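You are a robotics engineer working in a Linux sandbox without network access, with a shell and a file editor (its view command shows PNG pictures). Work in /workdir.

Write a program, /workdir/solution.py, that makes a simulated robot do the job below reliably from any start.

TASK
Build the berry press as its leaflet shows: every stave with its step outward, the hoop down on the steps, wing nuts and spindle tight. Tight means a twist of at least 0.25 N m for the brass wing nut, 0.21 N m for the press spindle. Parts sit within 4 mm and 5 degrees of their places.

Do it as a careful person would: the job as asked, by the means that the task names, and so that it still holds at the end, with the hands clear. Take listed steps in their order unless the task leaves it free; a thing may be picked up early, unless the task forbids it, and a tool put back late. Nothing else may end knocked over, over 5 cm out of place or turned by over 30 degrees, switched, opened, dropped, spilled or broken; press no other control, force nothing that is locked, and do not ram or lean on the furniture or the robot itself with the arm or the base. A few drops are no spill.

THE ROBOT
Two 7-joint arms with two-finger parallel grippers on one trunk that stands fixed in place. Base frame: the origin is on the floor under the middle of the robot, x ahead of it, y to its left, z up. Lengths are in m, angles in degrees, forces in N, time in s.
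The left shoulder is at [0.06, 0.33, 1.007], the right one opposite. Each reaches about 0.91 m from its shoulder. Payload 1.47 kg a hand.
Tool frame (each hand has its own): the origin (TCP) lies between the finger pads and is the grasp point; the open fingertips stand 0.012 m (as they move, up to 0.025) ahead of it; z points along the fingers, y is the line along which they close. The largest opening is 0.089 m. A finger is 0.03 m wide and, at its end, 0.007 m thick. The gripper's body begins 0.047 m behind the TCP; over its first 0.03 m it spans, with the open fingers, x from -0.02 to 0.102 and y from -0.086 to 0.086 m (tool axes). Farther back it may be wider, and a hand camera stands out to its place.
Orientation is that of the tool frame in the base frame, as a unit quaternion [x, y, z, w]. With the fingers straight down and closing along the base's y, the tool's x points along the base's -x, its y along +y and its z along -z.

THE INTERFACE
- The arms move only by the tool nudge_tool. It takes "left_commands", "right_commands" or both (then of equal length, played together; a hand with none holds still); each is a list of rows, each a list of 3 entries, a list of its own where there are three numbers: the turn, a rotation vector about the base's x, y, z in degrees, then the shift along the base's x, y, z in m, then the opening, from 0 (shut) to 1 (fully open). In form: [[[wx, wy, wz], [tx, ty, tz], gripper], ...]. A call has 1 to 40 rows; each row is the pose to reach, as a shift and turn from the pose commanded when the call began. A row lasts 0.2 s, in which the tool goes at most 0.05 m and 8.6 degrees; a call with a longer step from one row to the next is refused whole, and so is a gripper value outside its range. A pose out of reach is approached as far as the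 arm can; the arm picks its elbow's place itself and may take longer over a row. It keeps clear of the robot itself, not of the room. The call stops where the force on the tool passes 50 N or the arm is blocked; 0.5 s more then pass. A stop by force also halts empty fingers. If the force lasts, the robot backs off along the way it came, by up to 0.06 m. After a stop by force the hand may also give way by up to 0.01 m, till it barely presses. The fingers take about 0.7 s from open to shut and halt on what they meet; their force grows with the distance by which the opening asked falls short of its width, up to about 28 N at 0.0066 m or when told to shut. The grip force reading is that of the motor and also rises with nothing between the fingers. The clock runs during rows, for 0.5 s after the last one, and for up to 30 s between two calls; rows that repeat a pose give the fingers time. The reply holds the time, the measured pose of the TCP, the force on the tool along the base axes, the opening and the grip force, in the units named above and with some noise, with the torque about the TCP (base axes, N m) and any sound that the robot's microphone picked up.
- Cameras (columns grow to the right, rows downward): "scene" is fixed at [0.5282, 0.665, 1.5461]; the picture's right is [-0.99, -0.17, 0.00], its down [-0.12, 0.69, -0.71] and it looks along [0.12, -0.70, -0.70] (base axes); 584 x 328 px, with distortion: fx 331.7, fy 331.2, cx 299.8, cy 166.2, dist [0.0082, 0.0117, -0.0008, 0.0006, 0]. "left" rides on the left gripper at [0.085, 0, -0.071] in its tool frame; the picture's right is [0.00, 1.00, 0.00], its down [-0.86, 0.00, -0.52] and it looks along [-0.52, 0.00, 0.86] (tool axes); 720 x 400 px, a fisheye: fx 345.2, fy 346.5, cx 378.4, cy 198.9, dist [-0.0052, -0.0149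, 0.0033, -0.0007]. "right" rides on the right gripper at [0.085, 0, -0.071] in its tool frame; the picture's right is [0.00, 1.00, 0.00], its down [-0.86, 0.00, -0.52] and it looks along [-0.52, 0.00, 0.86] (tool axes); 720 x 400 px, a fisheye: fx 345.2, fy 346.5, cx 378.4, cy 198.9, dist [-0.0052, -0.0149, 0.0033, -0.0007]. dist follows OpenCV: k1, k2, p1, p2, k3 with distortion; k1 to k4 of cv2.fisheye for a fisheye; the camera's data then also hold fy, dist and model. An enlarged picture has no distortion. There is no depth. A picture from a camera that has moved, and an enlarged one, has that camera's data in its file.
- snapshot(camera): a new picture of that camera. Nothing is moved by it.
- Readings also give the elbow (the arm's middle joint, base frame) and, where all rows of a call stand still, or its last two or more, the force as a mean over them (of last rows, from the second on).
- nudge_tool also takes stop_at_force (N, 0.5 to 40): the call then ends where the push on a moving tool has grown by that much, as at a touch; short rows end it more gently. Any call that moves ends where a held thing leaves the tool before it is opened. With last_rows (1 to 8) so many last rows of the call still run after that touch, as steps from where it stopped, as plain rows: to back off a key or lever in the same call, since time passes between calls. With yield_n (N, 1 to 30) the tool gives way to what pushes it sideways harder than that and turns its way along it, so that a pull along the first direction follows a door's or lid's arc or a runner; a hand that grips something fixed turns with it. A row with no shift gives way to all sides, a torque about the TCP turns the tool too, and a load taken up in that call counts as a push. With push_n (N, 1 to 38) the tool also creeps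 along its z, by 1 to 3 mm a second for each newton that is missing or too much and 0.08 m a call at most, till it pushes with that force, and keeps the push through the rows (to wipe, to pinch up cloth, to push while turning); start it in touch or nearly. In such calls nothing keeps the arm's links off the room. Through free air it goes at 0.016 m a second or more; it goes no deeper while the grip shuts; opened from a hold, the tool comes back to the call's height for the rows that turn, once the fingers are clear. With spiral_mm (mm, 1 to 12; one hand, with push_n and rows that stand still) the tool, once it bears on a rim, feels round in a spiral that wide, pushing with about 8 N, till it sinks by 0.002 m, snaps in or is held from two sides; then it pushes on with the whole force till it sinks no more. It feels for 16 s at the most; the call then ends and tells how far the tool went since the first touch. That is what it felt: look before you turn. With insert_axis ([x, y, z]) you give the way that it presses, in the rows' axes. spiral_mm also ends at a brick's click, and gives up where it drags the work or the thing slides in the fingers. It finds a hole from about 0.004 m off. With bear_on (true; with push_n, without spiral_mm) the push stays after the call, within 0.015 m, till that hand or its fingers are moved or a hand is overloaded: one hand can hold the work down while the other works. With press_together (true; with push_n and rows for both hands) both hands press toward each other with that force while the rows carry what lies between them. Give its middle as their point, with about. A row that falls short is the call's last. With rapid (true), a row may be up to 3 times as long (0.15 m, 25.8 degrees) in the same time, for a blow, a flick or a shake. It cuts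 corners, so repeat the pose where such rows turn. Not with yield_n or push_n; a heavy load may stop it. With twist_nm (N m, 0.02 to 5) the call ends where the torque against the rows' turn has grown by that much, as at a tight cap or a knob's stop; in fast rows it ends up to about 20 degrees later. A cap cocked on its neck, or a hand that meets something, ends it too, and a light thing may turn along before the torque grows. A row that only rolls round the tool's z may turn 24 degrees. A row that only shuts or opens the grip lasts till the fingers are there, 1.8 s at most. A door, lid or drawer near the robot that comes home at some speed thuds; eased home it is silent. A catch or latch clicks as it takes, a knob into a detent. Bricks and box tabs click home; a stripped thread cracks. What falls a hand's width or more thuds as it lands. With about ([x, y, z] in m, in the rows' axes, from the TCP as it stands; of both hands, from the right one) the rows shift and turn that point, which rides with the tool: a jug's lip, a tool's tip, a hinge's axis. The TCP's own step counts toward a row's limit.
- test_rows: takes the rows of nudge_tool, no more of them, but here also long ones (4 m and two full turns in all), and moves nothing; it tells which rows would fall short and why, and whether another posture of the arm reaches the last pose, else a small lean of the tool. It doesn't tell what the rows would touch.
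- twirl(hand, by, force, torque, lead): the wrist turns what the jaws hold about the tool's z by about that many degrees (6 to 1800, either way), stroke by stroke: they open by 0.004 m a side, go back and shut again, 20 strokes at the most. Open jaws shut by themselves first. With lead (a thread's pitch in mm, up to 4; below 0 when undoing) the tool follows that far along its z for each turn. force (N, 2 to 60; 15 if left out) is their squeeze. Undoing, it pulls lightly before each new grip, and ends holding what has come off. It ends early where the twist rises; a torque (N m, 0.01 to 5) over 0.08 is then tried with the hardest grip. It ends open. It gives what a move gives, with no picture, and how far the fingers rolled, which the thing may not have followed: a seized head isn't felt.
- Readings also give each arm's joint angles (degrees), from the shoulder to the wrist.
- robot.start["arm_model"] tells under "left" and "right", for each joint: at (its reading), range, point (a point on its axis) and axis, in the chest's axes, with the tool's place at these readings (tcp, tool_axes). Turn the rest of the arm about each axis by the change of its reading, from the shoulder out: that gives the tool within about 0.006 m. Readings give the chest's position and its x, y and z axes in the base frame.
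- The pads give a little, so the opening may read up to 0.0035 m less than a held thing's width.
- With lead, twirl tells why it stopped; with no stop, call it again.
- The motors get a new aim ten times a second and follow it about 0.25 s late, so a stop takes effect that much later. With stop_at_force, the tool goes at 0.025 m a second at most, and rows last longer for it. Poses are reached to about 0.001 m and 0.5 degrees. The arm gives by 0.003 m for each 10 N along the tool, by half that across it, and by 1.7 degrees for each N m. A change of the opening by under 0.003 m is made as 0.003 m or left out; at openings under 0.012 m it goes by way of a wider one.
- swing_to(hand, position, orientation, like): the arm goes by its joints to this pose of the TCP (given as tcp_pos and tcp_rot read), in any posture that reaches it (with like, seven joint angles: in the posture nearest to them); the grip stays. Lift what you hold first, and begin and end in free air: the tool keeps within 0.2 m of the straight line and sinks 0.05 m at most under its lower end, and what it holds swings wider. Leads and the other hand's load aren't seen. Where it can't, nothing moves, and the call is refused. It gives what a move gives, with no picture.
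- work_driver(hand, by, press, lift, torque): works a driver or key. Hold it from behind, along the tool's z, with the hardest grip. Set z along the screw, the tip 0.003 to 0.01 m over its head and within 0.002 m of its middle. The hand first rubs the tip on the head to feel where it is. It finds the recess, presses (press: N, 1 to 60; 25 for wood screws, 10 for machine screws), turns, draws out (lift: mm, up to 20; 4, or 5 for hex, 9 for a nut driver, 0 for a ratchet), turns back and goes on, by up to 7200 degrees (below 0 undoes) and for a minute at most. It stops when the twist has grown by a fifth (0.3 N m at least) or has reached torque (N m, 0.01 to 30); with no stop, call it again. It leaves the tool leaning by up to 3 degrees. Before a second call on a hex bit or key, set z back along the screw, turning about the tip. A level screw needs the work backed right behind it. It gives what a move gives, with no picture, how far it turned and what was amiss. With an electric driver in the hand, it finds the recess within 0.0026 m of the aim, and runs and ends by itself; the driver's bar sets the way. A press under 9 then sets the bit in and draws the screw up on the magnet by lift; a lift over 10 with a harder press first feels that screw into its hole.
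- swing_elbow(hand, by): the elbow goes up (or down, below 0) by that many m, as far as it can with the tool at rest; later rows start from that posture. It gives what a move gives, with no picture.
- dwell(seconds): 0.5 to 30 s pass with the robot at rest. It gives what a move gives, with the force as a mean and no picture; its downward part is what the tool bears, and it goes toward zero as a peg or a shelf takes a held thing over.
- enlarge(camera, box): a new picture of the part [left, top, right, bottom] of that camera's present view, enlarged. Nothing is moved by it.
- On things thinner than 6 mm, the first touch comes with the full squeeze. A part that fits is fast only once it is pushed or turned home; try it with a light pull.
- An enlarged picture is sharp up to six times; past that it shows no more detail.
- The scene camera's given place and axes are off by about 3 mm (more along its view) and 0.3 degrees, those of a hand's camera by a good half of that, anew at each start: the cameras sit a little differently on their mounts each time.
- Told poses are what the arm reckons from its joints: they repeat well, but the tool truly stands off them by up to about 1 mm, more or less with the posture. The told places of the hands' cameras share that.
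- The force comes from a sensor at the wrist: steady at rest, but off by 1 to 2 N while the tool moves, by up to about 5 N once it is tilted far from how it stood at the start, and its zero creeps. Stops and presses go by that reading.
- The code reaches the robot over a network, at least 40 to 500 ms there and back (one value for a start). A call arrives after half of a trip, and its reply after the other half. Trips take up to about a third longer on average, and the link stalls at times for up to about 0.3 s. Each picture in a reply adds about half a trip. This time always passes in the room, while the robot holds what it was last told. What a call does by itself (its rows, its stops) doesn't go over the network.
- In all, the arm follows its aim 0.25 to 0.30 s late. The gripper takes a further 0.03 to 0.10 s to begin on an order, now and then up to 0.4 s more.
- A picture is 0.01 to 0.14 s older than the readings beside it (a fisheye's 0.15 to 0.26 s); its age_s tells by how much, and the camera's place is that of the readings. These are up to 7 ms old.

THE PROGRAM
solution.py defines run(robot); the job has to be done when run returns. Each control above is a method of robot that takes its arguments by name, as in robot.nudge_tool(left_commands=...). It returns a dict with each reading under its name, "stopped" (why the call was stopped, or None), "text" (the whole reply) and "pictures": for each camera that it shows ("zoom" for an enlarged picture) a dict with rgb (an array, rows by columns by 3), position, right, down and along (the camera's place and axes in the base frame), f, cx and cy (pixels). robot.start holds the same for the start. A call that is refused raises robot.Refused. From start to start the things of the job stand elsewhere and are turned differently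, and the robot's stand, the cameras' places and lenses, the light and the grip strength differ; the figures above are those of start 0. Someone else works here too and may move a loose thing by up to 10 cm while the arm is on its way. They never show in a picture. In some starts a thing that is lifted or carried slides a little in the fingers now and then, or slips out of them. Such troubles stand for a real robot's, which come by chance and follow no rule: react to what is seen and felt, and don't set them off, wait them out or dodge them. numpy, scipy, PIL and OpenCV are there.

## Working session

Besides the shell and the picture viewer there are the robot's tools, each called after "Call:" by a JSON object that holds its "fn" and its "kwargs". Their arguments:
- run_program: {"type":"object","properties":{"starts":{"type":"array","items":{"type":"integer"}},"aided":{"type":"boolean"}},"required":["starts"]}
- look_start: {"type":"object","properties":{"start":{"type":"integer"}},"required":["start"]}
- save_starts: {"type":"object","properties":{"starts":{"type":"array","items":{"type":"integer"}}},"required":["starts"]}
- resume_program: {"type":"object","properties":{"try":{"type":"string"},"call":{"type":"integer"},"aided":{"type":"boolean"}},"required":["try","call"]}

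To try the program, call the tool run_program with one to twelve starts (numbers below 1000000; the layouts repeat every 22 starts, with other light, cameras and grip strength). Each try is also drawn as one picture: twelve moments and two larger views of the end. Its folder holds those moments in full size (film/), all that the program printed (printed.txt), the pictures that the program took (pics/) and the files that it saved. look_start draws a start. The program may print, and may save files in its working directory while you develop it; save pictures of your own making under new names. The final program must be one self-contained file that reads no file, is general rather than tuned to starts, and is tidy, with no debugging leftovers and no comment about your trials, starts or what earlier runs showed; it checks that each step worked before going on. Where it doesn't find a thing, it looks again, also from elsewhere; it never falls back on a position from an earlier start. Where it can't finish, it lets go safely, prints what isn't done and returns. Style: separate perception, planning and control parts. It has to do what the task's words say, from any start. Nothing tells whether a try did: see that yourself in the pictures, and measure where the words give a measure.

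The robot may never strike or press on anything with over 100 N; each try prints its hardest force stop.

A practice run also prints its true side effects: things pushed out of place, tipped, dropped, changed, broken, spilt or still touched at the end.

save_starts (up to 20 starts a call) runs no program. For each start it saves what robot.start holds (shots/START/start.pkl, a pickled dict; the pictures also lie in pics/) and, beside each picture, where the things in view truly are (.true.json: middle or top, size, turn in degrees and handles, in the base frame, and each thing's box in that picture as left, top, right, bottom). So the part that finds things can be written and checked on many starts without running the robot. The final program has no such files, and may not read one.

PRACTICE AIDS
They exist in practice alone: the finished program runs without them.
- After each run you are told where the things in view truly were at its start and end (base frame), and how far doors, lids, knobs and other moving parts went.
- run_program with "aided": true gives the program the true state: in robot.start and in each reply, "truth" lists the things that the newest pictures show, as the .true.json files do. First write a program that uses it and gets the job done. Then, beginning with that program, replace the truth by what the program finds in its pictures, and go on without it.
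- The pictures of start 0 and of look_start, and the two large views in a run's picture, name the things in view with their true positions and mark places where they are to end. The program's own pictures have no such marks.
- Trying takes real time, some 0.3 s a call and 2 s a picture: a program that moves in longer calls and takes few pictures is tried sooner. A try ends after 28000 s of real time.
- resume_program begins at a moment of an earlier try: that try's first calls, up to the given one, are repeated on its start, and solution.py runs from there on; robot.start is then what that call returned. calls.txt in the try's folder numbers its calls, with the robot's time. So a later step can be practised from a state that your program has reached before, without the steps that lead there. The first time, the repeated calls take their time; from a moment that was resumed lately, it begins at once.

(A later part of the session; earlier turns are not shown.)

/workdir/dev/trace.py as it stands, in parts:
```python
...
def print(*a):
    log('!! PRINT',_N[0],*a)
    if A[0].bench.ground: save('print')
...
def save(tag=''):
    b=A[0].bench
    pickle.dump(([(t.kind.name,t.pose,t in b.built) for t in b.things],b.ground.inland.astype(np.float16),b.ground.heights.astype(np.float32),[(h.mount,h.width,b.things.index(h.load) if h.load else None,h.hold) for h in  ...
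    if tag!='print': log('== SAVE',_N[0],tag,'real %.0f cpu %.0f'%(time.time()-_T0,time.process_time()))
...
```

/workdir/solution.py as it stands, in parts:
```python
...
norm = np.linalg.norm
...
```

```bash
cd /workdir && cat > tmp/chk56.py <<'EOF'
import numpy as np
D={
594:((.59,-.049,-63),[(.667,-.031,-78),(.62,.021,-18),(.553,.007,43),(.533,-.024,72),(.65,.001,-48),(.585,.023,12),(.645,-.097,-138),(.665,-.067,-108),(.547,-.092,132),(.531,-.059,102),(.613,-.113,-168),(.577,-.111,162)],(.6,-.046),(.6,-.045),(.6,-.046,-63)),
598:((.598,.062,-62),[(.674,.082,-77),(.626,.133,-17),(.559,.117,43),(.54,.086,73),(.657,.114,-47),(.591,.134,13),(.539,.05,104),(.622,-.001,-167),(.587,0,163),(.654,.016,-137),(.673,.047,-107),(.556,.019,134)],(.607,.068),(.606,.066),(.607,.066,-62)),
603:((.599,-.05,-50),[(.668,-.014,-64),(.611,.025,-5),(.549,-.005,56),(.537,-.038,85),(.645,.013,-35),(.576,.019,26),(.663,-.083,-125),(.675,-.049,-94),(.566,-.101,145),(.543,-.074,116),(.635,-.107,-154),(.6,-.113,176)],(.606,-.044),(.606,-.044),(.606,-.044,-49)),
605:((.605,.034,-65),[(.682,.051,-79),(.637,.103,-18),(.569,.091,41),(.548,.061,70),(.666,.083,-49),(.601,.106,11),(.679,.015,-109),(.626,-.03,-169),(.561,-.007,131),(.546,.025,100),(.659,-.014,-139),(.59,-.027,160)],(.614,.037),(.614,.038),(.614,.038,-65)),
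607:((.597,.024,-63),[(.673,.043,-78),(.627,.095,-18),(.56,.08,42),(.54,.05,72),(.657,.075,-48),(.591,.096,12),(.672,.007,-107),(.62,-.039,-168),(.554,-.018,132),(.538,.014,102),(.652,-.023,-138),(.584,-.037,162)],(.605,.028),(.607,.03),(.606,.028,-63)),
610:((.591,-.088,-46),[(.562,-.141,149),(.599,-.012,-1),(.539,-.046,59),(.659,-.048,-61),(.634,-.022,-31),(.564,-.021,29),(.538,-.115,119),(.631,-.142,-151),(.597,-.151,179),(.529,-.08,89),(.658,-.117,-122),(.667,-.083,-91)],(.598,-.081),(.599,-.081),(.598,-.082,-46)),
611:((.591,.055,-60),[(.532,.078,75),(.648,.109,-44),(.581,.127,15),(.667,.078,-75),(.617,.127,-15),(.55,.109,45),(.649,.011,-135),(.667,.042,-105),(.551,.011,135),(.533,.042,105),(.618,-.006,-165),(.582,-.007,165)],(.6,.061),(.599,.06),(.6,.061,-60)),
612:((.598,.062,-59),[(.672,.086,-74),(.623,.134,-14),(.556,.114,46),(.539,.083,76),(.654,.116,-44),(.587,.133,16),(.656,.019,-134),(.673,.05,-104),(.558,.016,136),(.54,.047,106),(.626,0,-164),(.59,-.001,166)],(.605,.066),(.605,.065),(.607,.067,-59)),
613:((.596,-.056,-54),[(.669,-.026,-69),(.648,.003,-39),(.55,-.007,51),(.536,-.04,82),(.615,.018,-9),(.579,.014,21),(.658,-.094,-129),(.673,-.061,-99),(.561,-.105,141),(.54,-.076,111),(.629,-.115,-159),(.594,-.119,171)],(.604,-.051),(.604,-.05),(.604,-.051,-54)),
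}
S={594:(.757,-.015,-93),598:(.709,.093,-90),603:(.705,.022,-89),605:(.751,.102,-91),607:(.766,.088,-89),610:(.752,-.051,8),611:(.744,.105,-99),612:(.72,.102,-91),613:(.756,-.013,-89)}
for k,(pan,st,hoop,plate,beam) in D.items():
    st=np.array(st); c=st[:,:2].mean(0)
    slot=np.round((st[:,2]-pan[2]-15)/30)*30+15+pan[2]
    a=np.radians(slot+90); r=np.linalg.norm(st[:,:2]-c,axis=1).mean()
    e=np.linalg.norm(st[:,:2]-c-r*np.c_[np.cos(a),np.sin(a)],axis=1)*1e3
    print(k,'slots',len(set(slot%360)),'r %.1f'%(r*1e3),'stave %.1f mm %.0f deg'%(e.max(),abs(st[:,2]-slot).max()),
      'hoop %.1f plate %.1f beam %.1f mm %.0f deg'%(*(np.linalg.norm(np.array(p[:2])-c)*1e3 for p in (hoop,plate,beam)),abs(beam[2]-pan[2])),
      '| pan moved %.0f mm %.0f deg'%(np.hypot(pan[0]-S[k][0],pan[1]-S[k][1])*1e3,abs(pan[2]-S[k][2])))
EOF
python tmp/chk56.py
python - <<'EOF'
import glob,os
from PIL import Image, ImageDraw
runs=sorted(glob.glob('/workdir/runs/056_*'))
ims=[Image.open(sorted(glob.glob(r+'/film/*.png'))[-1]).convert('RGB') for r in runs]
w,h=ims[0].size; print(w,h)
s=min(1,600/w); w2,h2=int(w*s),int(h*s)
m=Image.new('RGB',(3*w2,3*h2))
for k,(r,i) in enumerate(zip(runs,ims)):
    t=i.resize((w2,h2),Image.LANCZOS); ImageDraw.Draw(t).text((4,4),os.path.basename(r),fill='yellow'); m.paste(t,(w2*(k%3),h2*(k//3)))
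m.save('/workdir/tmp/ends56.png')
EOF
grep -nE "open\(|pickle|imwrite|\.save\(|truth|import " solution.py; grep -niE "#.*(trial|start [0-9]|run [0-9]|debug|todo)" solution.py; grep -nE "TIGHT|twist" solution.py | head -30
```

```text
594 slots 12 r 69.4 stave 0.8 mm 1 deg hoop 1.4 plate 1.2 beam 1.4 mm 0 deg | pan moved 170 mm 30 deg
598 slots 12 r 69.3 stave 0.9 mm 1 deg hoop 1.7 plate 0.7 beam 0.7 mm 0 deg | pan moved 115 mm 28 deg
603 slots 12 r 69.3 stave 1.0 mm 1 deg hoop 0.3 plate 0.3 beam 0.3 mm 1 deg | pan moved 128 mm 39 deg
605 slots 12 r 69.2 stave 1.3 mm 2 deg hoop 1.1 plate 0.3 beam 0.3 mm 0 deg | pan moved 161 mm 26 deg
607 slots 12 r 69.2 stave 0.7 mm 1 deg hoop 0.9 plate 1.9 beam 0.7 mm 0 deg | pan moved 181 mm 26 deg
610 slots 12 r 69.3 stave 0.7 mm 1 deg hoop 0.5 plate 1.0 beam 0.5 mm 0 deg | pan moved 165 mm 54 deg
611 slots 12 r 69.4 stave 1.0 mm 1 deg hoop 1.0 plate 0.6 beam 1.0 mm 0 deg | pan moved 161 mm 39 deg
612 slots 12 r 69.1 stave 0.8 mm 0 deg hoop 1.2 plate 1.8 beam 1.0 mm 0 deg | pan moved 128 mm 32 deg
613 slots 12 r 69.3 stave 0.6 mm 1 deg hoop 0.5 plate 0.7 beam 0.5 mm 0 deg | pan moved 166 mm 35 deg
640 400
6:import collections
7:import contextlib
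8:import copy
9:import functools
10:import itertools
12:import cv2
13:import numpy as np
14:from scipy.spatial import ConvexHull
15:from scipy.spatial.transform import Rotation
400:Thread = collections.namedtuple("Thread", "pitch twist")
1189:        first, second, third, elbow, twist, nod, roll = (turn(Y * angle if k % 2 else -Z * self.sign * angle)
1192:        return wrist @ twist @ nod @ shift(self.HAND) @ roll @ turn(Z * 180)
1218:            twist = np.degrees(np.arctan2(-(hinge * under).sum(1), (hinge * elbow_axis).sum(1)))
1221:            strain = ((lean / 50) ** 2 + (twist / 90) ** 2 + (self.ROLLS / 150) ** 4 + (20 / (bend + 1e-6)) ** 3
1222:                      + (twist / 45) ** 2 * np.exp(-(nod / 20) ** 2) + 3 * ramp(nod, 25, 0))
1223:            strain[~possible | (lean > 75) | (np.abs(twist) > 140) | (nod < -85) | (nod > 160)] = np.inf
1227:                joints = np.array([*self._shoulder_angles(upper_arm), bend[k] + self.STRAIGHT, twist[k], nod[k], self.ROLLS[k]])
1729:        first, _, third, elbow, twist, _, _ = self.reading("joint angles")
1730:        return max(abs(first), abs(third), abs(twist)) > 130 or elbow < Arm.STRAIGHT + 3
1853:                                push_n=4, twist_nm=0.15)
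1855:            tight = stopped and self.wrench(1.6 * thread.twist)
1861:    def wrench(self, twist):
1862:        """Turns on by small steps; returns whether the twist was reached."""
1867:            if self.reading("moment")[2] >= twist:
```

View /workdir/tmp/ends56.png

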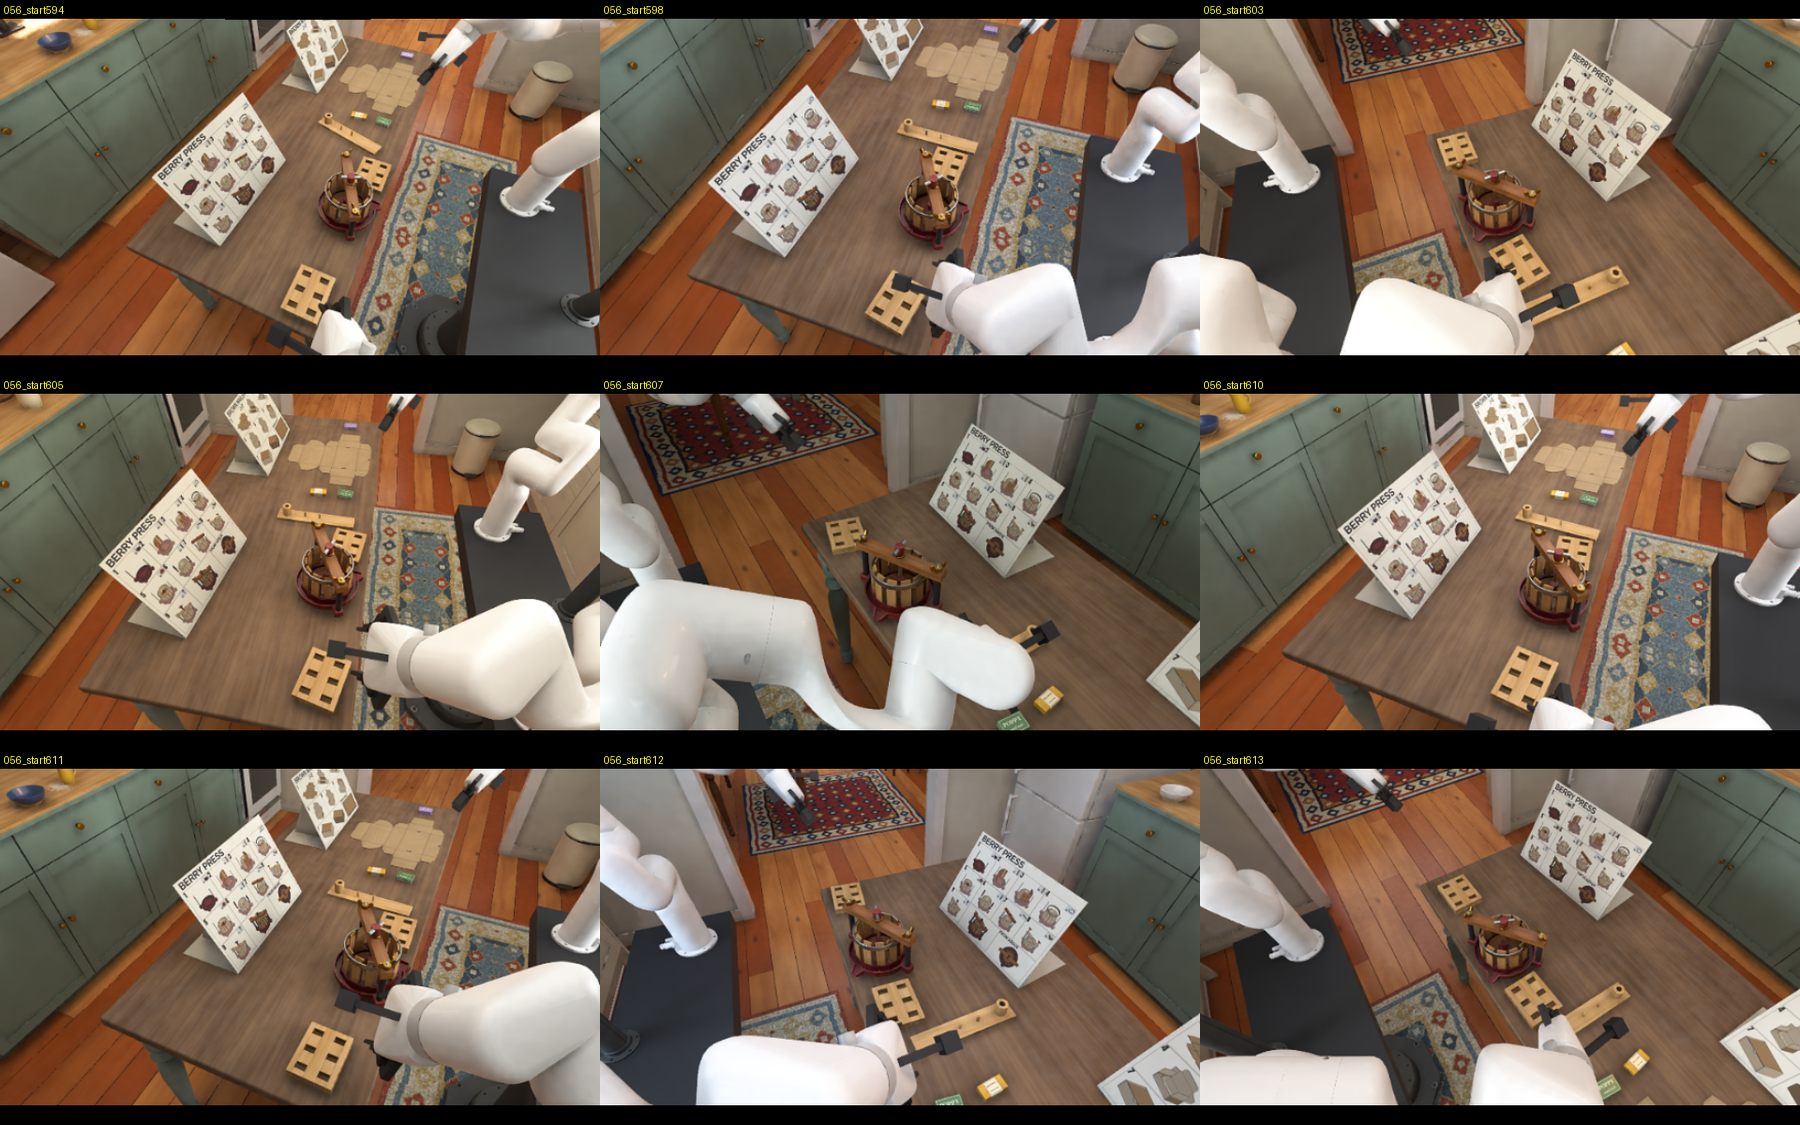

